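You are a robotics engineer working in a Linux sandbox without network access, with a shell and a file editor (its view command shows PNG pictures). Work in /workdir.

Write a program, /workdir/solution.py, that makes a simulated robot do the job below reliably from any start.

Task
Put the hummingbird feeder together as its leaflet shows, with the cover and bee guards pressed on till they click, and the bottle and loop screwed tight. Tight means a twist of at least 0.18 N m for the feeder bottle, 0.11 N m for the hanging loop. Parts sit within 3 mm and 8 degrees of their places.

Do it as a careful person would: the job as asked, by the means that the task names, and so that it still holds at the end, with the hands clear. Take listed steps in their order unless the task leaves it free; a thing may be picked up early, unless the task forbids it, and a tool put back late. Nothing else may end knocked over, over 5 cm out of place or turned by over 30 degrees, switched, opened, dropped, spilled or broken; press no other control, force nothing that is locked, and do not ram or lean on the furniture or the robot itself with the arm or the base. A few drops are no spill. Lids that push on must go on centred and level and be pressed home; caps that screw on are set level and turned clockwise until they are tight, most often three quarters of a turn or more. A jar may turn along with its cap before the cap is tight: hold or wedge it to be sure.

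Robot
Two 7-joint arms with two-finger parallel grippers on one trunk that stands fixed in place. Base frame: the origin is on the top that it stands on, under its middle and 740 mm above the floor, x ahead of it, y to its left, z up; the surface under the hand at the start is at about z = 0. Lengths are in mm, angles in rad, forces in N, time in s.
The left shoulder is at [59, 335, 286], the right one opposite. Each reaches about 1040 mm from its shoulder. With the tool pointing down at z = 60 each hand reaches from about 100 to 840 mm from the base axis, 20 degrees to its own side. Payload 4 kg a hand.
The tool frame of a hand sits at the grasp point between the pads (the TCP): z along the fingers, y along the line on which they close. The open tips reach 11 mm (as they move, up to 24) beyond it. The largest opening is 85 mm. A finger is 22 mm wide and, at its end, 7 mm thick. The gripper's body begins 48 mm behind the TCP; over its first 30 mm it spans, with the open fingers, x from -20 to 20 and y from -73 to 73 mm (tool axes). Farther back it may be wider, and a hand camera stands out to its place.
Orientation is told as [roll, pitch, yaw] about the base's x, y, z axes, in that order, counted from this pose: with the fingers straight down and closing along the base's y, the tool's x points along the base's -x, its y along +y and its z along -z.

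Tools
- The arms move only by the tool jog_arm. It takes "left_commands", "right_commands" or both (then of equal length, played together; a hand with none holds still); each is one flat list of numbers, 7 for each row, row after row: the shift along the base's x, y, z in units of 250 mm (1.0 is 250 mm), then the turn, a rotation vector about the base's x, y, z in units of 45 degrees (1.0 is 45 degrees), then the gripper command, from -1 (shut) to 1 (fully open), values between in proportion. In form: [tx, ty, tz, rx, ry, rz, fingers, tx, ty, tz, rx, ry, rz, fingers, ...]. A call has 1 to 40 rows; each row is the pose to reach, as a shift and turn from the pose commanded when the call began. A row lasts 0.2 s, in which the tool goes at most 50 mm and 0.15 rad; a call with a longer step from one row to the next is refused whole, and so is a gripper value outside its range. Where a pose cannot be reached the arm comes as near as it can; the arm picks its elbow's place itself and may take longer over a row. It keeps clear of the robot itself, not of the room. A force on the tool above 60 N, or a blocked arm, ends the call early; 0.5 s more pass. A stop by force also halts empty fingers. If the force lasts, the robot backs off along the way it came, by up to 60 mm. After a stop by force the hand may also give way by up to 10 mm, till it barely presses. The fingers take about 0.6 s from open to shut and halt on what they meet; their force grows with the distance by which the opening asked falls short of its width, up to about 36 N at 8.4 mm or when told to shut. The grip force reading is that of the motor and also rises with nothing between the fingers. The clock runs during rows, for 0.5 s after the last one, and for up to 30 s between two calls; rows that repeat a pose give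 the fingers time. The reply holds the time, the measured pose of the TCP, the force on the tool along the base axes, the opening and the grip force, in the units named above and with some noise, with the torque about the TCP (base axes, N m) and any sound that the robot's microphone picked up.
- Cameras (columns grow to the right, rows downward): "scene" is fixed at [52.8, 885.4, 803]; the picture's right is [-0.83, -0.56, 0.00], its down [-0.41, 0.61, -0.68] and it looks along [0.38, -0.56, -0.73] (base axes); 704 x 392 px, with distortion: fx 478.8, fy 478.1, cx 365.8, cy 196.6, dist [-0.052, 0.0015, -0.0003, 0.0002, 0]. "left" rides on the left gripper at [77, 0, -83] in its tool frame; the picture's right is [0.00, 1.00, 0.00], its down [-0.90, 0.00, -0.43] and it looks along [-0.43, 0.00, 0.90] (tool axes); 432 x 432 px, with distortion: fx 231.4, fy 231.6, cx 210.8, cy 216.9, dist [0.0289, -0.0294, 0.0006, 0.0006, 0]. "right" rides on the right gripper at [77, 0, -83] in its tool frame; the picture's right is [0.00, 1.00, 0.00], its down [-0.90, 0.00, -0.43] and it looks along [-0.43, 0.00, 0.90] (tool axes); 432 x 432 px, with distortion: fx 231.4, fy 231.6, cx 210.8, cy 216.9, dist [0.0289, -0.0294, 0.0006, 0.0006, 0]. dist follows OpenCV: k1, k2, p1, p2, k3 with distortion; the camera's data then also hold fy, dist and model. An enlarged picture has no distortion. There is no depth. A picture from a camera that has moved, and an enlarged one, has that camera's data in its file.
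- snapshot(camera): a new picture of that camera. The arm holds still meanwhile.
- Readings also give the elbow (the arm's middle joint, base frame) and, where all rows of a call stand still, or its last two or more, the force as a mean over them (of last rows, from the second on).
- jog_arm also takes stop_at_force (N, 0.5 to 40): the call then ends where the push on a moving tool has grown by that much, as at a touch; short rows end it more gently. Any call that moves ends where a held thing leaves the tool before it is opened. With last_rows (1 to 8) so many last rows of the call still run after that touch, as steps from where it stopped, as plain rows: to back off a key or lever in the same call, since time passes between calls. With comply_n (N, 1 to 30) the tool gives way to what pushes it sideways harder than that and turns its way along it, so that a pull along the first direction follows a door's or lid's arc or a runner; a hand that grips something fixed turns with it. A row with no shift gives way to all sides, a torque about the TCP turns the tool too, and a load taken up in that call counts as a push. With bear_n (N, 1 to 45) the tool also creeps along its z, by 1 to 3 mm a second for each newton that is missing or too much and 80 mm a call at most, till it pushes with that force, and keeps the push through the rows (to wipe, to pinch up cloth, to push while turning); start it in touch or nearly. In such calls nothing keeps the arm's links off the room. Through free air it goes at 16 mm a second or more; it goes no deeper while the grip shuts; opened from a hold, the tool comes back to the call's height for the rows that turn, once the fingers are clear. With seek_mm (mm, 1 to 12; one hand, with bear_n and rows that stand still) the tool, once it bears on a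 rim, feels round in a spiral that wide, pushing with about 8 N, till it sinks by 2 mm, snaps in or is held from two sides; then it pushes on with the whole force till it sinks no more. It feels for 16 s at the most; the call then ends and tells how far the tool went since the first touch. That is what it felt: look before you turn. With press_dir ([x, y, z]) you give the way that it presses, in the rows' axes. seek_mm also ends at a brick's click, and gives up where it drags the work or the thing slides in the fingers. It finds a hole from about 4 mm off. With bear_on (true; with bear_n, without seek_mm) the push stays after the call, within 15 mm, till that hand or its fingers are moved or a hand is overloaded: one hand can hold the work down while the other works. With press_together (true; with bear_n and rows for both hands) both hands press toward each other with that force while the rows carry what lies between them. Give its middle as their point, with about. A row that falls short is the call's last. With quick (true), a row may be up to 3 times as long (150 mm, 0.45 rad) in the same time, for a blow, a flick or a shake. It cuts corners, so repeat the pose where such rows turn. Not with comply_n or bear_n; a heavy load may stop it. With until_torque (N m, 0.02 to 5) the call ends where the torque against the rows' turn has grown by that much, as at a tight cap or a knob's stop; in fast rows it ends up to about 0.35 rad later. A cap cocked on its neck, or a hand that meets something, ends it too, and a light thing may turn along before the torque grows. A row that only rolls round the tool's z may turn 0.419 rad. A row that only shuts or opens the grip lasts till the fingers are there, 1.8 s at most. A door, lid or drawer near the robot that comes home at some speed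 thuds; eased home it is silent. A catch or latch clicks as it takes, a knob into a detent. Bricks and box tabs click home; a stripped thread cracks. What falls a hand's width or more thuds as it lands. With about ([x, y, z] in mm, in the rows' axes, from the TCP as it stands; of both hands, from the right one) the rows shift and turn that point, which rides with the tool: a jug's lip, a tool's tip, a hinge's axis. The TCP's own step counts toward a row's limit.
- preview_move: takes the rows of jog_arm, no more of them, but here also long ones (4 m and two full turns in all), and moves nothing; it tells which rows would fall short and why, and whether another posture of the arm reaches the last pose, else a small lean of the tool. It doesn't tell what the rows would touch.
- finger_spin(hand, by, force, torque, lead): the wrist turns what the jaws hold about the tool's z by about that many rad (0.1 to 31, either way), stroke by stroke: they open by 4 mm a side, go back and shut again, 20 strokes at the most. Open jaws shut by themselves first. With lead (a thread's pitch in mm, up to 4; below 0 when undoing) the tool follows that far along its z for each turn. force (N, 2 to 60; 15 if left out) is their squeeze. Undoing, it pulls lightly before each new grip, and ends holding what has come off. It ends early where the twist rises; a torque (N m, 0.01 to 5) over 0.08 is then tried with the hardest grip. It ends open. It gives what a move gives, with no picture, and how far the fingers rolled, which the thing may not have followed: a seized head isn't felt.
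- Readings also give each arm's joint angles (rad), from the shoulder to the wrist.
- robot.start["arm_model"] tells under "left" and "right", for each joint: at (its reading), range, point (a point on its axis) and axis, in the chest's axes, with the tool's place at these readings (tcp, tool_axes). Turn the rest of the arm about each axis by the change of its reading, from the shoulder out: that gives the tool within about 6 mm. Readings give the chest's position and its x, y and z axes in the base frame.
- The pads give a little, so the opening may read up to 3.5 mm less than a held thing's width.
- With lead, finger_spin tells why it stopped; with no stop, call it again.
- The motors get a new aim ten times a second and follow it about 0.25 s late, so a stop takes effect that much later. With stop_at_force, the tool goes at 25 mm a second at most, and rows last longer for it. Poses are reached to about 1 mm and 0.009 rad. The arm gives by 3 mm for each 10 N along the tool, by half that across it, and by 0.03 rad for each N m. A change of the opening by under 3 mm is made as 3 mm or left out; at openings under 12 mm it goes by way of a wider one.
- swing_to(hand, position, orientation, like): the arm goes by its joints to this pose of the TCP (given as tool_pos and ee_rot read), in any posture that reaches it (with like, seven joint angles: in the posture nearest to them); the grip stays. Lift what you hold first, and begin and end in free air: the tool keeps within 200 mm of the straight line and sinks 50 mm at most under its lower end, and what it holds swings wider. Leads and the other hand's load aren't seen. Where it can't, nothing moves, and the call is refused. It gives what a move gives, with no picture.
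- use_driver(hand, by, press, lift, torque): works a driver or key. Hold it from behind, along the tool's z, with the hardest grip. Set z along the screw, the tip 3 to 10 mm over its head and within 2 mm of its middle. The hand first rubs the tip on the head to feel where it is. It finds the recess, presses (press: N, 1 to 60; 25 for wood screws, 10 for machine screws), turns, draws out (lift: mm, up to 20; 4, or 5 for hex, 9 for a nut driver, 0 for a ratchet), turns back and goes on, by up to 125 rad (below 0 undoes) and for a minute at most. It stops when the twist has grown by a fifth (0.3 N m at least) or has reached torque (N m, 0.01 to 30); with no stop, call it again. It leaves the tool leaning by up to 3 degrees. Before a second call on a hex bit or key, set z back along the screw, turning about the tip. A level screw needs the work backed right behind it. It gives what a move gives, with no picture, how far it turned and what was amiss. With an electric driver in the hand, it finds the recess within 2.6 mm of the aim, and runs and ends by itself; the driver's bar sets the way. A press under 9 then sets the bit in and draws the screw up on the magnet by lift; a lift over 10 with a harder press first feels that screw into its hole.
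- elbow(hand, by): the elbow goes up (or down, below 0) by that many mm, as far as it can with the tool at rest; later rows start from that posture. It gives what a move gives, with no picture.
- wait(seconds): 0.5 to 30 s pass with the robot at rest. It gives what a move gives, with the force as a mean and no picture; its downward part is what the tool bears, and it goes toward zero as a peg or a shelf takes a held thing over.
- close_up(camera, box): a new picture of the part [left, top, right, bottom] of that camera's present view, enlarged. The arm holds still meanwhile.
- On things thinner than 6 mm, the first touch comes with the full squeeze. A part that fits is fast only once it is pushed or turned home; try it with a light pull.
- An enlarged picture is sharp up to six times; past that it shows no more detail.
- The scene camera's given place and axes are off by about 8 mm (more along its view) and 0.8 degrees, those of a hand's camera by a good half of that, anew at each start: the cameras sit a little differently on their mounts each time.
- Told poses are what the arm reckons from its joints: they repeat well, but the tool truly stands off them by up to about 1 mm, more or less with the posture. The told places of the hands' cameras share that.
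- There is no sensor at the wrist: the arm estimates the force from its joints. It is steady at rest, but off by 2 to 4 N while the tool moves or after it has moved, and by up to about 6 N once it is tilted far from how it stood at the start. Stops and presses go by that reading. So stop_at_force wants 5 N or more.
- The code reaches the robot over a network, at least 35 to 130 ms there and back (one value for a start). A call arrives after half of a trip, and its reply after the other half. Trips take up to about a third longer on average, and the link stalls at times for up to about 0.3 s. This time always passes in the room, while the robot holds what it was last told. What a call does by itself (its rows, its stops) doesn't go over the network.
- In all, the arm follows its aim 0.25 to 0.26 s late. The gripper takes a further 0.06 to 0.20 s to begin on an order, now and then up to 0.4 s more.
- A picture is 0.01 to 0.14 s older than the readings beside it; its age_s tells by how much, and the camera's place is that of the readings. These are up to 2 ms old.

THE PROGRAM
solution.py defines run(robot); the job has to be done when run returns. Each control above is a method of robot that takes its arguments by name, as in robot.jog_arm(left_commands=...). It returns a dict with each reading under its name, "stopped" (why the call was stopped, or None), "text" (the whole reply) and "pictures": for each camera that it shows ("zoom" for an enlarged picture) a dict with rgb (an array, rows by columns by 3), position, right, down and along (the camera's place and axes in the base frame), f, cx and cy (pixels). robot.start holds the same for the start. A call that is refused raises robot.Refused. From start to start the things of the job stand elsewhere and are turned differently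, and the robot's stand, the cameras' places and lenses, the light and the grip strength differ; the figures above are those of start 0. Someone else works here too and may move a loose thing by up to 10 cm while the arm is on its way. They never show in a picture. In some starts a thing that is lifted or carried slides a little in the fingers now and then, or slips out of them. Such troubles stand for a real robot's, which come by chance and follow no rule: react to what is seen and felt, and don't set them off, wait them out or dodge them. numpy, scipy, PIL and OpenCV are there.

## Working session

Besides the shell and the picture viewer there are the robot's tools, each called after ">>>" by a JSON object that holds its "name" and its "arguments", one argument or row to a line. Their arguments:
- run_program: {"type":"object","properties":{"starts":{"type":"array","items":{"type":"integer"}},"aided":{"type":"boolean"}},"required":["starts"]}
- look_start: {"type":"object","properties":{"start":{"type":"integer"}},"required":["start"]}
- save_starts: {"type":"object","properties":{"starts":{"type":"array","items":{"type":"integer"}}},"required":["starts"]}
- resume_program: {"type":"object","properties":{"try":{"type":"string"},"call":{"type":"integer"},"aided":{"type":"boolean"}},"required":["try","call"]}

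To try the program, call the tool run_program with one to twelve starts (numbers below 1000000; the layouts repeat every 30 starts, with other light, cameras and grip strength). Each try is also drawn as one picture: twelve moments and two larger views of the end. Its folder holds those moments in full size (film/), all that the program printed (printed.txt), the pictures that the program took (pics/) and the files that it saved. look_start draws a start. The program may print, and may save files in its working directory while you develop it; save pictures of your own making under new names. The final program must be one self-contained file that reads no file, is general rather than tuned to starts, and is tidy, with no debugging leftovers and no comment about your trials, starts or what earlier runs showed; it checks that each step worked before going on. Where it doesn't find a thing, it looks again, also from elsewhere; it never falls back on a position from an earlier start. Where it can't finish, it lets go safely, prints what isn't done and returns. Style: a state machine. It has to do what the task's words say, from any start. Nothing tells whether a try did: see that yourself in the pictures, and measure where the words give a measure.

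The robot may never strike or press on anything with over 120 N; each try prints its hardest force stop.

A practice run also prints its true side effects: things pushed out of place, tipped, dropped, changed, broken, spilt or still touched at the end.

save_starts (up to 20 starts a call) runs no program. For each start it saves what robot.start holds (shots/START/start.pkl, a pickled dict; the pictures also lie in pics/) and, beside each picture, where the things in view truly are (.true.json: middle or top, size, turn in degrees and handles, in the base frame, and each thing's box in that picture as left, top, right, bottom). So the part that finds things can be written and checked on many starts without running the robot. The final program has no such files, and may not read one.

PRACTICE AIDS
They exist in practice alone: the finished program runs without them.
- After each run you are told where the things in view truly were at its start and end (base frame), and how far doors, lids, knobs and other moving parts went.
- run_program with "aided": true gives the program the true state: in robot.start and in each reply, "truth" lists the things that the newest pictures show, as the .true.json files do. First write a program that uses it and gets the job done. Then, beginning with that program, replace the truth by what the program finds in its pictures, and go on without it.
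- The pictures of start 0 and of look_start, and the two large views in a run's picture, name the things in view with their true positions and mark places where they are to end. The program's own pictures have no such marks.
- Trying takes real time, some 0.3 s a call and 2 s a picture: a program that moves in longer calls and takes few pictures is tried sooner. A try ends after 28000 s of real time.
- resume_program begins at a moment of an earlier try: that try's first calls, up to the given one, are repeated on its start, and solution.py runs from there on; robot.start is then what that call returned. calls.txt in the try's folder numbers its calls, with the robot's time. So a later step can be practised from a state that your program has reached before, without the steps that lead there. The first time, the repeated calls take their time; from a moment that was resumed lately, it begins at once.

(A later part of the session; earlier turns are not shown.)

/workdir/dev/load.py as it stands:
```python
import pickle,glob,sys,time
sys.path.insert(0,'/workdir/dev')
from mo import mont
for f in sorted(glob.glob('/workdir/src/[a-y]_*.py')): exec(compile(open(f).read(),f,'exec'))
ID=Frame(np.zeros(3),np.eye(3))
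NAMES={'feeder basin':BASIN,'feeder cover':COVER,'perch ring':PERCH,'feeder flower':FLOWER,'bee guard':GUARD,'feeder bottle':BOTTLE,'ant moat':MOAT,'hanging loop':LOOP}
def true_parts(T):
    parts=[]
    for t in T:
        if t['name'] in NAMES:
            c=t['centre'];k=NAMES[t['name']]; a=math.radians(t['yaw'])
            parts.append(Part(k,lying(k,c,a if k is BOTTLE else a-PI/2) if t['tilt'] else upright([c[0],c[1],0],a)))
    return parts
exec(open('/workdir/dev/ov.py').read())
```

```bash
cd /workdir; ls runs | tail -3; ls runs/038*; cat dev/rb.py; cat dev/tail.py
```

```text
038_start7
038_start8
038_start9
runs/038_start10:
calls.txt
data.pkl
film
film.png
fit_0089_001.jpg
fit_0104_002.jpg
fit_0104_003.jpg
fit_0119_004.jpg
fit_0122_005.jpg
fit_0125_006.jpg
fit_0133_007.jpg
fit_0141_008.jpg
fit_0151_009.jpg
fit_0154_010.jpg
fit_0157_011.jpg
fit_0165_012.jpg
fit_0173_013.jpg
fit_0173_014.jpg
fit_0176_015.jpg
fit_0184_016.jpg
fit_0200_017.jpg
fit_0200_018.jpg
fit_0203_019.jpg
fit_0211_020.jpg
fit_0225_021.jpg
fit_0225_022.jpg
fit_0228_023.jpg
fit_0236_024.jpg
fit_0244_025.jpg
fit_0244_026.jpg
fit_0247_027.jpg
fit_0255_028.jpg
fit_0263_029.jpg
fit_0263_030.jpg
fit_0266_031.jpg
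fit_0274_032.jpg
fit_0283_033.jpg
fit_0286_034.jpg
fit_0294_035.jpg
fit_0311_036.jpg
fit_0314_037.jpg
fit_0322_038.jpg
fit_0332_039.jpg
fit_0335_040.jpg
fit_0343_041.jpg
fit_0352_042.jpg
fit_0355_043.jpg
fit_0358_044.jpg
fit_0374_045.jpg
fit_0382_046.jpg
fit_0409_047.jpg
fit_0411_048.jpg
fit_0437_049.jpg
fit_0440_050.jpg
fit_0448_051.jpg
fit_0456_052.jpg
fit_0456_053.jpg
fit_0459_054.jpg
fit_0459_055.jpg
fit_0459_056.jpg
fit_0459_064.jpg
fit_0459_068.jpg
fit_0459_069.jpg
fit_0459_075.jpg
fit_0476_076.jpg
fit_0484_077.jpg
fit_0484_078.jpg
fit_0551_079.jpg
fit_0553_080.jpg
fit_0556_081.jpg
fit_0559_082.jpg
fit_0562_083.jpg
fit_0593_084.jpg
log.txt
pics
printed.txt
solution.py

runs/038_start11:
calls.txt
data.pkl
film
film.png
fit_0088_001.jpg
fit_0088_002.jpg
fit_0103_003.jpg
fit_0106_004.jpg
fit_0109_005.jpg
fit_0117_006.jpg
fit_0201_007.jpg
fit_0204_008.jpg
fit_0212_009.jpg
fit_0220_010.jpg
fit_0229_011.jpg
fit_0232_012.jpg
fit_0240_013.jpg
fit_0248_014.jpg
fit_0248_015.jpg
fit_0251_016.jpg
fit_0259_017.jpg
fit_0267_018.jpg
fit_0267_019.jpg
fit_0272_020.jpg
fit_0280_021.jpg
fit_0288_022.jpg
fit_0288_023.jpg
fit_0291_024.jpg
fit_0299_025.jpg
fit_0307_026.jpg
fit_0307_027.jpg
fit_0310_028.jpg
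fit_0318_029.jpg
fit_0326_030.jpg
fit_0326_031.jpg
fit_0329_032.jpg
fit_0337_033.jpg
fit_0347_034.jpg
fit_0350_035.jpg
fit_0365_036.jpg
fit_0373_037.jpg
fit_0389_038.jpg
fit_0392_039.jpg
fit_0407_040.jpg
fit_0415_041.jpg
fit_0431_042.jpg
fit_0434_043.jpg
fit_0449_044.jpg
fit_0458_045.jpg
fit_0472_046.jpg
fit_0475_047.jpg
fit_0491_048.jpg
fit_0499_049.jpg
fit_0534_050.jpg
fit_0536_051.jpg
fit_0538_052.jpg
fit_0563_053.jpg
fit_0566_054.jpg
fit_0574_055.jpg
fit_0582_056.jpg
fit_0582_057.jpg
fit_0585_058.jpg
fit_0585_059.jpg
fit_0585_060.jpg
fit_0585_061.jpg
fit_0585_063.jpg
fit_0585_068.jpg
fit_0585_073.jpg
fit_0585_074.jpg
fit_0585_079.jpg
fit_0601_080.jpg
fit_0610_081.jpg
fit_0610_082.jpg
fit_0677_083.jpg
fit_0679_084.jpg
fit_0710_085.jpg
log.txt
pics
printed.txt
solution.py

runs/038_start12:
calls.txt
data.pkl
film
film.png
fit_0089_001.jpg
fit_0104_002.jpg
fit_0107_003.jpg
fit_0110_004.jpg
fit_0118_005.jpg
fit_0126_006.jpg
fit_0136_007.jpg
fit_0139_008.jpg
fit_0142_009.jpg
fit_0150_010.jpg
fit_0158_011.jpg
fit_0158_012.jpg
fit_0161_013.jpg
fit_0169_014.jpg
fit_0177_015.jpg
fit_0177_016.jpg
fit_0180_017.jpg
fit_0188_018.jpg
fit_0196_019.jpg
fit_0196_020.jpg
fit_0199_021.jpg
fit_0207_022.jpg
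fit_0219_023.jpg
fit_0219_024.jpg
fit_0222_025.jpg
fit_0237_026.jpg
fit_0245_027.jpg
fit_0259_028.jpg
fit_0259_029.jpg
fit_0263_030.jpg
fit_0271_031.jpg
fit_0281_032.jpg
fit_0284_033.jpg
fit_0292_034.jpg
fit_0301_035.jpg
fit_0304_036.jpg
fit_0312_037.jpg
fit_0322_038.jpg
fit_0325_039.jpg
fit_0333_040.jpg
fit_0346_041.jpg
fit_0349_042.jpg
fit_0364_043.jpg
fit_0364_044.jpg
fit_0372_045.jpg
fit_0399_046.jpg
fit_0401_047.jpg
fit_0403_048.jpg
fit_0427_049.jpg
fit_0430_050.jpg
fit_0430_051.jpg
fit_0445_052.jpg
fit_0453_053.jpg
fit_0461_054.jpg
fit_0461_055.jpg
fit_0464_056.jpg
fit_0464_057.jpg
fit_0464_073.jpg
fit_0464_077.jpg
fit_0481_078.jpg
fit_0489_079.jpg
fit_0489_080.jpg
fit_0540_081.jpg
fit_0542_082.jpg
fit_0544_083.jpg
fit_0546_084.jpg
fit_0548_085.jpg
fit_0556_086.jpg
fit_0590_087.jpg
log.txt
pics
printed.txt
solution.py

runs/038_start13:
calls.txt
data.pkl
film
film.png
fit_0088_001.jpg
fit_0088_002.jpg
fit_0104_003.jpg
fit_0107_004.jpg
fit_0110_005.jpg
fit_0118_006.jpg
fit_0126_007.jpg
fit_0136_008.jpg
fit_0140_009.jpg
fit_0148_010.jpg
fit_0156_011.jpg
fit_0156_012.jpg
fit_0159_013.jpg
fit_0167_014.jpg
fit_0175_015.jpg
fit_0175_016.jpg
fit_0178_017.jpg
fit_0186_018.jpg
fit_0202_019.jpg
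fit_0202_020.jpg
fit_0205_021.jpg
fit_0213_022.jpg
fit_0229_023.jpg
fit_0229_024.jpg
fit_0232_025.jpg
fit_0247_026.jpg
fit_0255_027.jpg
fit_0263_028.jpg
fit_0263_029.jpg
fit_0266_030.jpg
fit_0274_031.jpg
fit_0283_032.jpg
fit_0286_033.jpg
fit_0294_034.jpg
fit_0303_035.jpg
fit_0307_036.jpg
fit_0315_037.jpg
fit_0325_038.jpg
fit_0328_039.jpg
fit_0336_040.jpg
fit_0345_041.jpg
fit_0348_042.jpg
fit_0371_043.jpg
fit_0371_044.jpg
fit_0379_045.jpg
fit_0406_046.jpg
fit_0408_047.jpg
fit_0410_048.jpg
fit_0437_049.jpg
fit_0440_050.jpg
fit_0455_051.jpg
fit_0463_052.jpg
fit_0475_053.jpg
fit_0475_054.jpg
fit_0478_055.jpg
fit_0478_076.jpg
fit_0519_077.jpg
fit_0534_078.jpg
fit_0534_080.jpg
fit_0534_081.jpg
fit_0534_082.jpg
fit_0534_088.jpg
fit_0534_089.jpg
fit_0534_091.jpg
fit_0534_092.jpg
fit_0534_093.jpg
fit_0534_099.jpg
fit_0550_100.jpg
fit_0558_101.jpg
fit_0558_102.jpg
fit_0617_103.jpg
fit_0619_104.jpg
fit_0621_105.jpg
fit_0629_106.jpg
fit_0631_107.jpg
fit_0633_108.jpg
fit_0640_109.jpg
fit_0640_130.jpg
fit_0643_131.jpg
fit_0643_152.jpg
fit_0649_153.jpg
fit_0657_154.jpg
fit_0659_155.jpg
fit_0661_156.jpg
fit_0663_157.jpg
fit_0671_158.jpg
fit_0678_159.jpg
fit_0678_180.jpg
fit_0681_181.jpg
fit_0681_202.jpg
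fit_0693_203.jpg
fit_0695_204.jpg
fit_0697_205.jpg
fit_0699_206.jpg
fit_0707_207.jpg
fit_0709_208.jpg
fit_0717_209.jpg
fit_0717_230.jpg
fit_0720_231.jpg
fit_0720_252.jpg
fit_0726_253.jpg
fit_0728_254.jpg
fit_0730_255.jpg
fit_0738_256.jpg
fit_0740_257.jpg
fit_0742_258.jpg
fit_0749_259.jpg
fit_0749_280.jpg
fit_0755_281.jpg
fit_0763_282.jpg
fit_0765_283.jpg
fit_0767_284.jpg
fit_0769_285.jpg
fit_0771_286.jpg
fit_0778_287.jpg
fit_0778_308.jpg
fit_0781_309.jpg
fit_0781_330.jpg
fit_0787_331.jpg
fit_0789_332.jpg
fit_0797_333.jpg
fit_0799_334.jpg
fit_0801_335.jpg
fit_0809_336.jpg
fit_0816_337.jpg
fit_0816_358.jpg
fit_0819_359.jpg
fit_0819_380.jpg
fit_0831_381.jpg
fit_0833_382.jpg
fit_0835_383.jpg
fit_0837_384.jpg
fit_0845_385.jpg
fit_0847_386.jpg
fit_0854_387.jpg
fit_0854_408.jpg
fit_0858_409.jpg
fit_0858_430.jpg
fit_0864_431.jpg
fit_0866_432.jpg
fit_0868_433.jpg
fit_0876_434.jpg
fit_0906_435.jpg
log.txt
pics
printed.txt
solution.py

runs/038_start14:
calls.txt
data.pkl
film
film.png
fit_0089_001.jpg
fit_0104_002.jpg
fit_0119_003.jpg
fit_0119_004.jpg
fit_0134_005.jpg
fit_0137_006.jpg
fit_0145_007.jpg
fit_0153_008.jpg
fit_0162_009.jpg
fit_0165_010.jpg
fit_0168_011.jpg
fit_0168_012.jpg
fit_0176_013.jpg
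fit_0184_014.jpg
fit_0184_015.jpg
fit_0187_016.jpg
fit_0195_017.jpg
fit_0207_018.jpg
fit_0207_019.jpg
fit_0210_020.jpg
fit_0218_021.jpg
fit_0226_022.jpg
fit_0226_023.jpg
fit_0229_024.jpg
fit_0239_025.jpg
fit_0254_026.jpg
fit_0262_027.jpg
fit_0270_028.jpg
fit_0270_029.jpg
fit_0273_030.jpg
fit_0273_031.jpg
fit_0315_032.jpg
fit_0330_033.jpg
fit_0339_034.jpg
fit_0347_035.jpg
fit_0347_036.jpg
fit_0350_037.jpg
fit_0358_038.jpg
fit_0372_039.jpg
fit_0375_040.jpg
fit_0383_041.jpg
fit_0392_042.jpg
fit_0395_043.jpg
fit_0403_044.jpg
fit_0413_045.jpg
fit_0416_046.jpg
fit_0424_047.jpg
fit_0433_048.jpg
fit_0437_049.jpg
fit_0437_050.jpg
fit_0453_051.jpg
fit_0453_052.jpg
fit_0461_053.jpg
fit_0488_054.jpg
fit_0490_055.jpg
fit_0492_056.jpg
fit_0494_057.jpg
fit_0521_058.jpg
fit_0524_059.jpg
fit_0532_060.jpg
fit_0540_061.jpg
fit_0540_062.jpg
log.txt
pics
printed.txt
solution.py

runs/038_start15:
calls.txt
data.pkl
film
film.png
fit_0087_001.jpg
fit_0102_002.jpg
fit_0105_003.jpg
fit_0108_004.jpg
fit_0116_005.jpg
fit_0124_006.jpg
fit_0134_007.jpg
fit_0137_008.jpg
fit_0145_009.jpg
fit_0153_010.jpg
fit_0153_011.jpg
fit_0156_012.jpg
fit_0164_013.jpg
fit_0176_014.jpg
fit_0176_015.jpg
fit_0179_016.jpg
fit_0187_017.jpg
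fit_0201_018.jpg
fit_0201_019.jpg
fit_0204_020.jpg
fit_0212_021.jpg
fit_0228_022.jpg
fit_0228_023.jpg
fit_0231_024.jpg
fit_0239_025.jpg
fit_0247_026.jpg
fit_0247_027.jpg
fit_0250_028.jpg
fit_0258_029.jpg
fit_0267_030.jpg
fit_0270_031.jpg
fit_0278_032.jpg
fit_0294_033.jpg
fit_0297_034.jpg
fit_0305_035.jpg
fit_0315_036.jpg
fit_0318_037.jpg
fit_0327_038.jpg
fit_0336_039.jpg
fit_0339_040.jpg
fit_0355_041.jpg
fit_0363_042.jpg
fit_0390_043.jpg
fit_0392_044.jpg
fit_0394_045.jpg
fit_0402_046.jpg
fit_0404_047.jpg
fit_0407_048.jpg
fit_0434_049.jpg
fit_0437_050.jpg
fit_0445_051.jpg
fit_0453_052.jpg
fit_0453_053.jpg
fit_0456_054.jpg
fit_0472_055.jpg
fit_0472_056.jpg
fit_0472_057.jpg
fit_0472_058.jpg
fit_0472_059.jpg
fit_0472_064.jpg
fit_0472_065.jpg
fit_0472_066.jpg
fit_0472_067.jpg
fit_0472_076.jpg
fit_0488_077.jpg
fit_0496_078.jpg
fit_0496_079.jpg
fit_0555_080.jpg
fit_0557_081.jpg
fit_0565_082.jpg
fit_0567_083.jpg
fit_0569_084.jpg
fit_0571_085.jpg
fit_0578_086.jpg
fit_0578_107.jpg
fit_0581_108.jpg
fit_0581_129.jpg
fit_0587_130.jpg
fit_0595_131.jpg
fit_0597_132.jpg
fit_0599_133.jpg
fit_0607_134.jpg
fit_0609_135.jpg
fit_0640_136.jpg
log.txt
pics
printed.txt
solution.py

runs/038_start2:
calls.txt
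data.pkl
film
film.png
fit_0089_001.jpg
fit_0104_002.jpg
fit_0104_003.jpg
fit_0119_004.jpg
fit_0122_005.jpg
fit_0125_006.jpg
fit_0133_007.jpg
fit_0141_008.jpg
fit_0150_009.jpg
fit_0153_010.jpg
fit_0153_011.jpg
fit_0161_012.jpg
fit_0169_013.jpg
fit_0169_014.jpg
fit_0172_015.jpg
fit_0180_016.jpg
fit_0194_017.jpg
fit_0194_018.jpg
fit_0197_019.jpg
fit_0205_020.jpg
fit_0219_021.jpg
fit_0219_022.jpg
fit_0222_023.jpg
fit_0237_024.jpg
fit_0245_025.jpg
fit_0253_026.jpg
fit_0253_027.jpg
fit_0256_028.jpg
fit_0264_029.jpg
fit_0272_030.jpg
fit_0272_031.jpg
fit_0275_032.jpg
fit_0283_033.jpg
fit_0293_034.jpg
fit_0296_035.jpg
fit_0304_036.jpg
fit_0313_037.jpg
fit_0316_038.jpg
fit_0324_039.jpg
fit_0339_040.jpg
fit_0342_041.jpg
fit_0350_042.jpg
fit_0367_043.jpg
fit_0370_044.jpg
fit_0385_045.jpg
fit_0385_046.jpg
fit_0393_047.jpg
fit_0420_048.jpg
fit_0422_049.jpg
fit_0424_050.jpg
fit_0451_051.jpg
fit_0454_052.jpg
fit_0462_053.jpg
fit_0470_054.jpg
fit_0470_055.jpg
fit_0473_056.jpg
fit_0473_057.jpg
fit_0473_059.jpg
fit_0473_060.jpg
fit_0473_061.jpg
fit_0473_069.jpg
fit_0473_073.jpg
fit_0473_077.jpg
fit_0489_078.jpg
fit_0489_079.jpg
fit_0489_080.jpg
fit_0489_081.jpg
fit_0489_082.jpg
fit_0489_088.jpg
fit_0489_089.jpg
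fit_0489_092.jpg
fit_0489_099.jpg
fit_0499_100.jpg
fit_0499_101.jpg
fit_0499_103.jpg
fit_0499_104.jpg
fit_0499_110.jpg
fit_0499_114.jpg
fit_0499_121.jpg
fit_0502_122.jpg
fit_0502_124.jpg
fit_0502_125.jpg
fit_0502_126.jpg
fit_0502_132.jpg
fit_0502_136.jpg
fit_0502_143.jpg
fit_0517_144.jpg
fit_0525_145.jpg
fit_0525_146.jpg
fit_0584_147.jpg
fit_0592_148.jpg
fit_0594_149.jpg
fit_0625_150.jpg
log.txt
pics
printed.txt
solution.py

runs/038_start5:
calls.txt
data.pkl
film
film.png
fit_0088_001.jpg
fit_0088_002.jpg
fit_0103_003.jpg
fit_0106_004.jpg
fit_0114_005.jpg
fit_0122_006.jpg
fit_0131_007.jpg
fit_0134_008.jpg
fit_0142_009.jpg
fit_0150_010.jpg
fit_0150_011.jpg
fit_0154_012.jpg
fit_0162_013.jpg
fit_0178_014.jpg
fit_0178_015.jpg
fit_0181_016.jpg
fit_0189_017.jpg
fit_0203_018.jpg
fit_0203_019.jpg
fit_0206_020.jpg
fit_0214_021.jpg
fit_0226_022.jpg
fit_0226_023.jpg
fit_0229_024.jpg
fit_0244_025.jpg
fit_0252_026.jpg
fit_0260_027.jpg
fit_0260_028.jpg
fit_0263_029.jpg
fit_0271_030.jpg
fit_0280_031.jpg
fit_0283_032.jpg
fit_0291_033.jpg
fit_0301_034.jpg
fit_0304_035.jpg
fit_0312_036.jpg
fit_0321_037.jpg
fit_0324_038.jpg
fit_0339_039.jpg
fit_0347_040.jpg
fit_0357_041.jpg
fit_0360_042.jpg
fit_0375_043.jpg
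fit_0383_044.jpg
fit_0410_045.jpg
fit_0412_046.jpg
fit_0437_047.jpg
fit_0440_048.jpg
fit_0448_049.jpg
fit_0456_050.jpg
fit_0456_051.jpg
fit_0459_052.jpg
fit_0475_053.jpg
fit_0475_054.jpg
fit_0475_055.jpg
fit_0475_056.jpg
fit_0475_057.jpg
fit_0475_062.jpg
fit_0475_063.jpg
fit_0475_064.jpg
fit_0475_067.jpg
fit_0475_068.jpg
fit_0475_074.jpg
fit_0485_075.jpg
fit_0485_076.jpg
fit_0485_077.jpg
fit_0485_078.jpg
fit_0485_079.jpg
fit_0485_085.jpg
fit_0485_089.jpg
fit_0485_096.jpg
fit_0488_097.jpg
fit_0488_098.jpg
fit_0488_100.jpg
fit_0488_101.jpg
fit_0488_107.jpg
fit_0488_109.jpg
fit_0488_111.jpg
fit_0488_113.jpg
fit_0488_118.jpg
fit_0491_119.jpg
fit_0491_122.jpg
fit_0491_123.jpg
fit_0491_140.jpg
fit_0494_141.jpg
fit_0494_142.jpg
fit_0494_143.jpg
fit_0494_144.jpg
fit_0494_145.jpg
fit_0494_150.jpg
fit_0494_151.jpg
fit_0494_154.jpg
fit_0494_156.jpg
fit_0494_162.jpg
fit_0504_163.jpg
fit_0504_184.jpg
fit_0546_185.jpg
fit_0546_187.jpg
fit_0546_206.jpg
fit_0562_207.jpg
fit_0565_208.jpg
fit_0574_209.jpg
fit_0574_210.jpg
fit_0633_211.jpg
fit_0666_212.jpg
log.txt
pics
printed.txt
solution.py

runs/038_start6:
calls.txt
data.pkl
film
film.png
fit_0088_001.jpg
fit_0088_002.jpg
fit_0103_003.jpg
fit_0106_004.jpg
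fit_0114_005.jpg
fit_0122_006.jpg
fit_0131_007.jpg
fit_0134_008.jpg
fit_0142_009.jpg
fit_0150_010.jpg
fit_0150_011.jpg
fit_0153_012.jpg
fit_0161_013.jpg
fit_0169_014.jpg
fit_0169_015.jpg
fit_0172_016.jpg
fit_0180_017.jpg
fit_0188_018.jpg
fit_0188_019.jpg
fit_0192_020.jpg
fit_0207_021.jpg
fit_0215_022.jpg
fit_0229_023.jpg
fit_0229_024.jpg
fit_0232_025.jpg
fit_0247_026.jpg
fit_0255_027.jpg
fit_0263_028.jpg
fit_0263_029.jpg
fit_0266_030.jpg
fit_0274_031.jpg
fit_0283_032.jpg
fit_0286_033.jpg
fit_0294_034.jpg
fit_0304_035.jpg
fit_0307_036.jpg
fit_0315_037.jpg
fit_0324_038.jpg
fit_0327_039.jpg
fit_0335_040.jpg
fit_0348_041.jpg
fit_0351_042.jpg
fit_0366_043.jpg
fit_0366_044.jpg
fit_0374_045.jpg
fit_0401_046.jpg
fit_0403_047.jpg
fit_0406_048.jpg
fit_0408_049.jpg
fit_0426_050.jpg
fit_0426_051.jpg
fit_0432_052.jpg
fit_0456_053.jpg
fit_0459_054.jpg
fit_0459_055.jpg
fit_0500_056.jpg
fit_0500_057.jpg
fit_0508_058.jpg
fit_0516_059.jpg
fit_0516_060.jpg
fit_0519_061.jpg
fit_0534_062.jpg
fit_0534_063.jpg
fit_0534_064.jpg
fit_0534_065.jpg
fit_0534_066.jpg
fit_0534_071.jpg
fit_0534_072.jpg
fit_0534_073.jpg
fit_0534_074.jpg
fit_0534_075.jpg
fit_0534_076.jpg
fit_0534_077.jpg
fit_0534_083.jpg
fit_0588_084.jpg
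fit_0588_085.jpg
fit_0588_088.jpg
fit_0588_092.jpg
fit_0588_105.jpg
fit_0603_106.jpg
fit_0603_107.jpg
fit_0603_108.jpg
fit_0603_109.jpg
fit_0603_110.jpg
fit_0603_116.jpg
fit_0603_117.jpg
fit_0603_120.jpg
fit_0603_121.jpg
fit_0603_122.jpg
fit_0603_127.jpg
fit_0613_128.jpg
fit_0613_130.jpg
fit_0613_131.jpg
fit_0613_132.jpg
fit_0613_137.jpg
fit_0613_138.jpg
fit_0613_139.jpg
fit_0613_140.jpg
fit_0613_141.jpg
fit_0613_142.jpg
fit_0613_143.jpg
fit_0613_144.jpg
fit_0613_149.jpg
fit_0616_150.jpg
fit_0616_151.jpg
fit_0616_152.jpg
fit_0616_153.jpg
fit_0616_154.jpg
fit_0616_159.jpg
fit_0616_160.jpg
fit_0616_161.jpg
fit_0616_163.jpg
fit_0616_165.jpg
fit_0616_171.jpg
fit_0633_172.jpg
fit_0641_173.jpg
fit_0641_174.jpg
fit_0700_175.jpg
fit_0702_176.jpg
fit_0705_177.jpg
fit_0707_178.jpg
fit_0734_179.jpg
log.txt
pics
printed.txt
solution.py

runs/038_start7:
calls.txt
data.pkl
film
film.png
fit_0088_001.jpg
fit_0088_002.jpg
fit_0103_003.jpg
fit_0106_004.jpg
fit_0109_005.jpg
fit_0117_006.jpg
fit_0125_007.jpg
fit_0135_008.jpg
fit_0138_009.jpg
fit_0138_010.jpg
fit_0142_011.jpg
fit_0142_012.jpg
fit_0150_013.jpg
fit_0158_014.jpg
fit_0158_015.jpg
fit_0161_016.jpg
fit_0169_017.jpg
fit_0183_018.jpg
fit_0183_019.jpg
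fit_0186_020.jpg
fit_0194_021.jpg
fit_0202_022.jpg
fit_0202_023.jpg
fit_0205_024.jpg
fit_0213_025.jpg
fit_0221_026.jpg
fit_0221_027.jpg
fit_0224_028.jpg
fit_0232_029.jpg
fit_0240_030.jpg
fit_0240_031.jpg
fit_0243_032.jpg
fit_0251_033.jpg
fit_0260_034.jpg
fit_0263_035.jpg
fit_0278_036.jpg
fit_0286_037.jpg
fit_0296_038.jpg
fit_0299_039.jpg
fit_0307_040.jpg
fit_0323_041.jpg
fit_0327_042.jpg
fit_0335_043.jpg
fit_0345_044.jpg
fit_0348_045.jpg
fit_0364_046.jpg
fit_0364_047.jpg
fit_0372_048.jpg
fit_0399_049.jpg
fit_0401_050.jpg
fit_0403_051.jpg
fit_0405_052.jpg
fit_0432_053.jpg
fit_0435_054.jpg
fit_0443_055.jpg
fit_0451_056.jpg
fit_0451_057.jpg
fit_0454_058.jpg
fit_0470_059.jpg
fit_0470_061.jpg
fit_0470_062.jpg
fit_0470_063.jpg
fit_0470_068.jpg
fit_0470_070.jpg
fit_0470_072.jpg
fit_0470_074.jpg
fit_0470_080.jpg
fit_0480_081.jpg
fit_0480_082.jpg
fit_0480_102.jpg
fit_0483_103.jpg
fit_0483_124.jpg
fit_0523_125.jpg
fit_0523_126.jpg
fit_0523_146.jpg
fit_0526_147.jpg
fit_0526_148.jpg
fit_0526_168.jpg
fit_0536_169.jpg
fit_0536_190.jpg
fit_0576_191.jpg
fit_0576_192.jpg
fit_0576_195.jpg
fit_0576_212.jpg
fit_0591_213.jpg
fit_0591_214.jpg
fit_0591_215.jpg
fit_0591_216.jpg
fit_0591_217.jpg
fit_0591_224.jpg
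fit_0591_225.jpg
fit_0591_234.jpg
fit_0607_235.jpg
fit_0607_256.jpg
fit_0611_257.jpg
fit_0611_278.jpg
fit_0619_279.jpg
fit_0619_280.jpg
fit_0694_281.jpg
fit_0696_282.jpg
fit_0698_283.jpg
fit_0721_284.jpg
log.txt
pics
printed.txt
solution.py

runs/038_start8:
calls.txt
data.pkl
film
film.png
fit_0089_001.jpg
fit_0104_002.jpg
fit_0119_003.jpg
fit_0123_004.jpg
fit_0138_005.jpg
fit_0146_006.jpg
fit_0154_007.jpg
fit_0163_008.jpg
fit_0166_009.jpg
fit_0175_010.jpg
fit_0183_011.jpg
fit_0183_012.jpg
fit_0186_013.jpg
fit_0194_014.jpg
fit_0202_015.jpg
fit_0202_016.jpg
fit_0205_017.jpg
fit_0213_018.jpg
fit_0221_019.jpg
fit_0221_020.jpg
fit_0224_021.jpg
fit_0232_022.jpg
fit_0240_023.jpg
fit_0240_024.jpg
fit_0244_025.jpg
fit_0259_026.jpg
fit_0312_027.jpg
fit_0320_028.jpg
fit_0334_029.jpg
fit_0334_030.jpg
fit_0337_031.jpg
fit_0345_032.jpg
fit_0355_033.jpg
fit_0358_034.jpg
fit_0366_035.jpg
fit_0375_036.jpg
fit_0378_037.jpg
fit_0386_038.jpg
fit_0401_039.jpg
fit_0404_040.jpg
fit_0419_041.jpg
fit_0434_042.jpg
fit_0487_043.jpg
fit_0502_044.jpg
fit_0554_045.jpg
fit_0563_046.jpg
fit_0572_047.jpg
fit_0575_048.jpg
fit_0591_049.jpg
fit_0591_050.jpg
fit_0599_051.jpg
fit_0626_052.jpg
fit_0652_053.jpg
fit_0655_054.jpg
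fit_0663_055.jpg
fit_0671_056.jpg
fit_0671_057.jpg
fit_0675_058.jpg
fit_0675_059.jpg
fit_0675_061.jpg
fit_0675_070.jpg
fit_0675_074.jpg
fit_0675_079.jpg
fit_0690_080.jpg
fit_0690_101.jpg
fit_0740_102.jpg
fit_0740_103.jpg
fit_0740_104.jpg
fit_0740_106.jpg
fit_0740_109.jpg
fit_0740_113.jpg
fit_0740_116.jpg
fit_0740_117.jpg
fit_0740_120.jpg
fit_0740_123.jpg
fit_0743_124.jpg
fit_0743_125.jpg
fit_0743_126.jpg
fit_0743_128.jpg
fit_0743_131.jpg
fit_0743_135.jpg
fit_0743_142.jpg
fit_0743_145.jpg
fit_0784_146.jpg
fit_0784_167.jpg
fit_0824_168.jpg
fit_0824_169.jpg
fit_0824_170.jpg
fit_0824_172.jpg
fit_0824_175.jpg
fit_0824_179.jpg
fit_0824_183.jpg
fit_0824_186.jpg
fit_0824_189.jpg
fit_0827_190.jpg
fit_0827_191.jpg
fit_0827_192.jpg
fit_0827_194.jpg
fit_0827_197.jpg
fit_0827_201.jpg
fit_0827_204.jpg
fit_0827_205.jpg
fit_0827_208.jpg
fit_0827_211.jpg
fit_0868_212.jpg
fit_0868_213.jpg
fit_0868_214.jpg
fit_0868_216.jpg
fit_0868_219.jpg
fit_0868_223.jpg
fit_0868_226.jpg
fit_0868_227.jpg
fit_0868_230.jpg
fit_0868_233.jpg
fit_0871_234.jpg
fit_0871_235.jpg
fit_0871_236.jpg
fit_0871_238.jpg
fit_0871_241.jpg
fit_0871_245.jpg
fit_0871_249.jpg
fit_0871_252.jpg
fit_0871_255.jpg
fit_0949_256.jpg
fit_0949_257.jpg
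fit_0949_258.jpg
fit_0949_260.jpg
fit_0949_263.jpg
fit_0949_267.jpg
fit_0949_271.jpg
fit_0949_274.jpg
fit_0949_277.jpg
fit_0952_278.jpg
fit_0952_279.jpg
fit_0952_280.jpg
fit_0952_282.jpg
fit_0952_285.jpg
fit_0952_289.jpg
fit_0952_293.jpg
fit_0952_296.jpg
fit_0952_299.jpg
fit_0994_300.jpg
fit_0994_301.jpg
fit_0994_302.jpg
fit_0994_304.jpg
fit_0994_307.jpg
fit_0994_311.jpg
fit_0994_314.jpg
fit_0994_318.jpg
fit_0994_321.jpg
fit_0997_322.jpg
fit_0997_323.jpg
fit_0997_324.jpg
fit_0997_326.jpg
fit_0997_329.jpg
fit_0997_333.jpg
fit_0997_343.jpg
log.txt
pics
printed.txt
solution.py

runs/038_start9:
calls.txt
data.pkl
film
film.png
fit_0089_001.jpg
fit_0104_002.jpg
fit_0119_003.jpg
fit_0119_004.jpg
fit_0134_005.jpg
fit_0137_006.jpg
fit_0145_007.jpg
fit_0153_008.jpg
fit_0162_009.jpg
fit_0165_010.jpg
fit_0168_011.jpg
fit_0176_012.jpg
fit_0184_013.jpg
fit_0184_014.jpg
fit_0187_015.jpg
fit_0195_016.jpg
fit_0203_017.jpg
fit_0203_018.jpg
fit_0206_019.jpg
fit_0214_020.jpg
fit_0222_021.jpg
fit_0222_022.jpg
fit_0225_023.jpg
fit_0233_024.jpg
fit_0241_025.jpg
fit_0241_026.jpg
fit_0244_027.jpg
fit_0252_028.jpg
fit_0260_029.jpg
fit_0260_030.jpg
fit_0263_031.jpg
fit_0271_032.jpg
fit_0280_033.jpg
fit_0283_034.jpg
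fit_0291_035.jpg
fit_0300_036.jpg
fit_0303_037.jpg
fit_0311_038.jpg
fit_0320_039.jpg
fit_0323_040.jpg
fit_0331_041.jpg
fit_0341_042.jpg
fit_0344_043.jpg
fit_0361_044.jpg
fit_0361_045.jpg
fit_0369_046.jpg
fit_0396_047.jpg
fit_0398_048.jpg
fit_0400_049.jpg
fit_0426_050.jpg
fit_0430_051.jpg
fit_0438_052.jpg
fit_0446_053.jpg
fit_0446_054.jpg
fit_0449_055.jpg
fit_0466_056.jpg
fit_0474_057.jpg
fit_0474_058.jpg
fit_0533_059.jpg
fit_0535_060.jpg
fit_0566_061.jpg
log.txt
pics
printed.txt
solution.py
exec(open('/workdir/dev/load.py').read())
import os
np.set_printoptions(precision=1,suppress=True,linewidth=200)
class R: pass
def load_run(run):
    D=pickle.load(open('/workdir/runs/%s/data.pkl'%run,'rb'))
    wide=[p for p in D['photos'] if p['side']=='left' and 'dist' in p['pic'] and p['pic']['position'][2]>385]
    D['sweeps']=[wide[k:k+18] for k in range(0,len(wide)-17,18)]
    D['err']=Frame(*D['error'])
    return D
def clouds_of(D,run,k):
    f='/workdir/dev/cache_%s_%d.pkl'%(run,k)
    views=[View(p['pic'],D['err']) for p in D['sweeps'][k]]
    if os.path.exists(f): return views,pickle.load(open(f,'rb'))
    clouds=[stereo_points(arc[k],[arc[k-1],arc[k+1]]) for arc in (views[:10],views[10:]) for k in range(1,len(arc)-1)]
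    pickle.dump(clouds,open(f,'wb')); return views,clouds
def rebuild(run,k=0,feeder=None):
    D=load_run(run); r=R(); r.start=D['start']; link=Link(r); b=Bench()
    if feeder: feeder(b.feeder)
    views,clouds=clouds_of(D,run,k)
    b.read(views,table_colour(views),clouds)
    return D,b,Hand(link,'left',b),Hand(link,'right',b),views,clouds
def draw(b,name='/workdir/dev/a.png',extra=()):
    s=1.0; im=np.full((int(900*s),int(1250*s),3),255,np.uint8)
    def px(x,y): return (int((800-y)*s),int((830-x)*s))
    for i in range(0,b.margins.shape[0],2):
        for j in range(0,b.margins.shape[1],2):
            if b.margins[i,j]>0: cv2.circle(im,px(MAP_LOW[0]+j*CELL,MAP_LOW[1]+i*CELL),3,(225,225,225),-1)
    for x,y,r,t in b.room:
        c=cv2.applyColorMap(np.uint8([[min(255,t)]]),cv2.COLORMAP_JET)[0,0]
        cv2.circle(im,px(x,y),int(r*s),tuple(int(v) for v in c),-1)
    for p in b.parts+b.feeder.parts():
        for x,y,r,t in p.columns(): cv2.circle(im,px(x,y),int(r*s),(0,0,0),1)
    for x,y in extra: cv2.drawMarker(im,px(x,y),(255,0,255),0,10)
    for v in range(0,801,100): cv2.putText(im,str(v),px(v,795),0,0.4,(0,0,0))
    for v in range(-400,801,100): cv2.putText(im,str(v),px(-55,v),0,0.4,(0,0,0))
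    cv2.imwrite(name,im); return im


# ======================= development only
import re, pickle, time, traceback, os
NAMES={'feeder basin':BASIN,'feeder cover':COVER,'perch ring':PERCH,'feeder flower':FLOWER,'bee guard':GUARD,'feeder bottle':BOTTLE,'ant moat':MOAT,'hanging loop':LOOP}
np.set_printoptions(precision=1,suppress=True,linewidth=220)
class DEV: log=[]; truth=[]; n=0; job=None; photos=[]; fits=0; sweeps=[]; t0=time.time(); calls=0
def LOG(*a): DEV.log.append(' '.join(str(x) for x in a))
_print=print
def print(*a): LOG('>>',*a); _print('[%d %.0fs]'%(DEV.calls,DEV.job.link.reply['t']),*a) if 'in place' not in a[0] and 'has clicked' not in a[0] else None
def true_of(kind,p):
    c=[t for t in DEV.truth if NAMES.get(t['name']) is kind]
    t=min(c,key=lambda t:norm(np.subtract(t['centre'],p)),default=None)
    return t and 'T %s d=%s yaw %s tilt %s z %s'%(t['centre'],np.subtract(t['centre'],p),t['yaw'],t['tilt'],t['foot_top_z'])
class Spy:
    def __init__(s,r): s.r=r; s.start=r.start; s.Refused=r.Refused
    def __getattr__(s,name):
        def call(**k):
            DEV.calls+=1
            try: r=getattr(s.r,name)(**k)
            except s.r.Refused as e: LOG('  #%d REFUSED'%DEV.calls,name,e); raise
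            if r.get('truth'): DEV.truth=r['truth']
            if name in('jog_arm','elbow'):
                side='right' if 'right_commands' in k or k.get('hand')=='right' else 'left'
                extra=[re.sub(r'stopped in row (\d+) .\w+ hand.: the force.*',r'STOP\1',l)[:170] for l in r['text'].split('\n') if not l.startswith(('left_','right_','chest','t:')) and 'joints allow' not in l and 'approached as far' not in l or 'approached as far' in l and name!='elbow']
                LOG('  #%d t%.0f'%(DEV.calls,r['t']),side[0],name[:3],len(k.get(side+'_commands',[]))//7,''.join('%s%s'%(a[:2],b) for a,b in k.items() if 'commands' not in a and name!='elbow'),r[side+'_tool_pos'],'F',r[side+'_force'],'g',r[side+'_finger_gap'],'J',np.round(r[side+'_joint angles'],1),*(['Rm',r.get('right_mean force')] if DEV.job.brace else []),*extra)
            elif name=='preview_move' and 'short' in r['text']: LOG('  #%d preview'%DEV.calls,r['text'][:260].replace('\n',' '))
            return r
        return call
def wrapm(cls,name,before=None,after=None):
    f=getattr(cls,name)
    def g(self,*a,**k):
        if before: before(self,*a,**k)
        r=f(self,*a,**k)
        if after: after(self,r,*a,**k)
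        return r
    setattr(cls,name,g)
for st in State:
    if st is not State.DONE: wrapm(Job,st.name.lower(),lambda j,st=st:LOG('==',st.name,j.part and j.part.kind.name,'real %.0f'%(time.time()-DEV.t0)))
def overlay(ph,shape,fr,hidden,size=432,text=''):
    s=size/ph.rgb.shape[0]; im=cv2.resize(ph.view.rgb[...,::-1],None,fx=s,fy=s,interpolation=cv2.INTER_CUBIC).copy()
    o=ph.outline(shape,fr,hidden)
    if len(o):
        px=ph.view.project(fr.apply(o.points)); sc=ph.view.scale(fr.apply(o.points).mean(0)); off,there=ph.edges(o,px,max(2,round(.7*sc))); ok=there&(np.abs(off)<max(1.3,.6*sc))
        for p,k in zip(px,ok): cv2.circle(im,tuple(np.round(((p+.5)*s-.5)*4).astype(int)),3,(0,255,0) if k else (255,0,255),-1,cv2.LINE_AA,2)
    cv2.putText(im,text,(3,14),0,0.45,(0,255,255),1); return im
def spyfit(f):
    def g(photo,shape,guess,hidden,reach,*a,**k):
        t=time.time(); r=f(photo,shape,guess,hidden,reach,*a,**k); DEV.fits+=1
        txt='#%d.%d sup %.2f len %d'%(DEV.calls,DEV.fits,r.support,r.length)
        LOG('   fit',txt,'reach',reach,r.frame.p,'moved',r.frame.p-guess.p,'yaw %.1f'%math.degrees(r.frame.yaw),'doubt %.2f %.2f %.3f'%tuple(r.doubt[[0,1,5]]),'%.1fs'%(time.time()-t))
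        cv2.imwrite('fit_%04d_%03d.jpg'%(DEV.calls,DEV.fits),overlay(photo,shape,r.frame,hidden,text=txt)); return r
    return g
find_upright=spyfit(find_upright)
_fp=find_part
def find_part(photo,kind,guess,reach):
    r=_fp(photo,kind,guess,reach)
    if abs(guess.R[2,2])<0.7:
        DEV.fits+=1; p=Part(kind,r.frame); txt='#%d.%d lying sup %.2f len %d'%(DEV.calls,DEV.fits,r.support,r.length)
        if reach<10 or r.support>0.5:
            LOG('   fit',txt,'reach',reach,p.middle,'bearing %.0f rise %.2f roll %.2f'%(math.degrees(p.bearing),r.frame.R[2,2],r.frame.R[2,1])); cv2.imwrite('fit_%04d_%03d.jpg'%(DEV.calls,DEV.fits),overlay(photo,kind.shape,r.frame,photo.hand,text=txt))
    return r
def _loc(e,r,part): LOG('   located',part.kind.name,part.middle,'yaw %.0f up %.1f'%(math.degrees(part.frame.yaw if part.stands else part.bearing),part.frame.R[2,2]),true_of(part.kind,part.middle))
wrapm(Eye,'locate',after=_loc)
def _feed(e,r,*a,**k):
    f=e.hand.bench.feeder; h=e.hand
    p=f.parts()[min(1,len(f.places)-1)]; LOG('   feeder',f.frame.p,'yaw %.1f'%math.degrees(f.frame.yaw),true_of(p.kind,p.middle))
    if h.held: LOG('   held',true_of(h.held.kind,Part(h.held.kind,h.load).middle))
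    else: p=f.parts()[-1]; LOG('   last',p.kind.name,true_of(p.kind,p.middle))
wrapm(Eye,'locate_feeder',after=_feed); wrapm(Eye,'locate_rod',after=_feed)
def _pic(a,r,box=None):
    h=DEV.job.hand; DEV.photos.append(dict(call=DEV.calls,pic=r,truth=DEV.truth,gap=a.gap,held=h.held and h.held.kind.name,load=(h.load.p,h.load.R),side=a.side))
wrapm(Arm,'picture',after=_pic)
def _read(b,r,*a):
    for p in b.parts: LOG('   map',p.kind.name,p.middle,'' if p.stands else 'lying %.0f'%math.degrees(p.bearing))
wrapm(Bench,'read',after=_read)
wrapm(Bench,'choose_site',after=lambda b,r,*a:LOG('   site',b.site,[p.kind.name for p in b.in_the_way(b.loose(BASIN)[0])]))
wrapm(Hand,'reach',after=lambda h,o,*a,**k:LOG('   reached',h.side,o.pose.p,'twist %.2f lean %.0f cost %.1f'%(h.polar(o.pose)[3],math.degrees(o.pose.lean),o.cost)))
wrapm(Eye,'calibrate',after=lambda e,r,g:LOG('   calibrated',r,e.mount_error.p,rotation_vector(e.mount_error.R)*1000,'offset',e.hand.offset))
def _zlog(h,r,*a,**k):
    if h.held: LOG('     foot',h.load.p)
wrapm(Hand,'feel',after=_zlog); wrapm(Hand,'roll',after=_zlog); wrapm(Hand,'bear',after=_zlog)
def run(robot):
    DEV.job=job=Job(Spy(robot))
    try: job.run()
    except BaseException: LOG(traceback.format_exc()); _print(traceback.format_exc()[-600:])
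    finally:
        open('log.txt','w').write('\n'.join(DEV.log)+'\n')
        pickle.dump(dict(photos=DEV.photos,error=(job.eye.mount_error.p,job.eye.mount_error.R),gains=job.eye.gains,start={k:v for k,v in robot.start.items()}),open('data.pkl','wb'))
```

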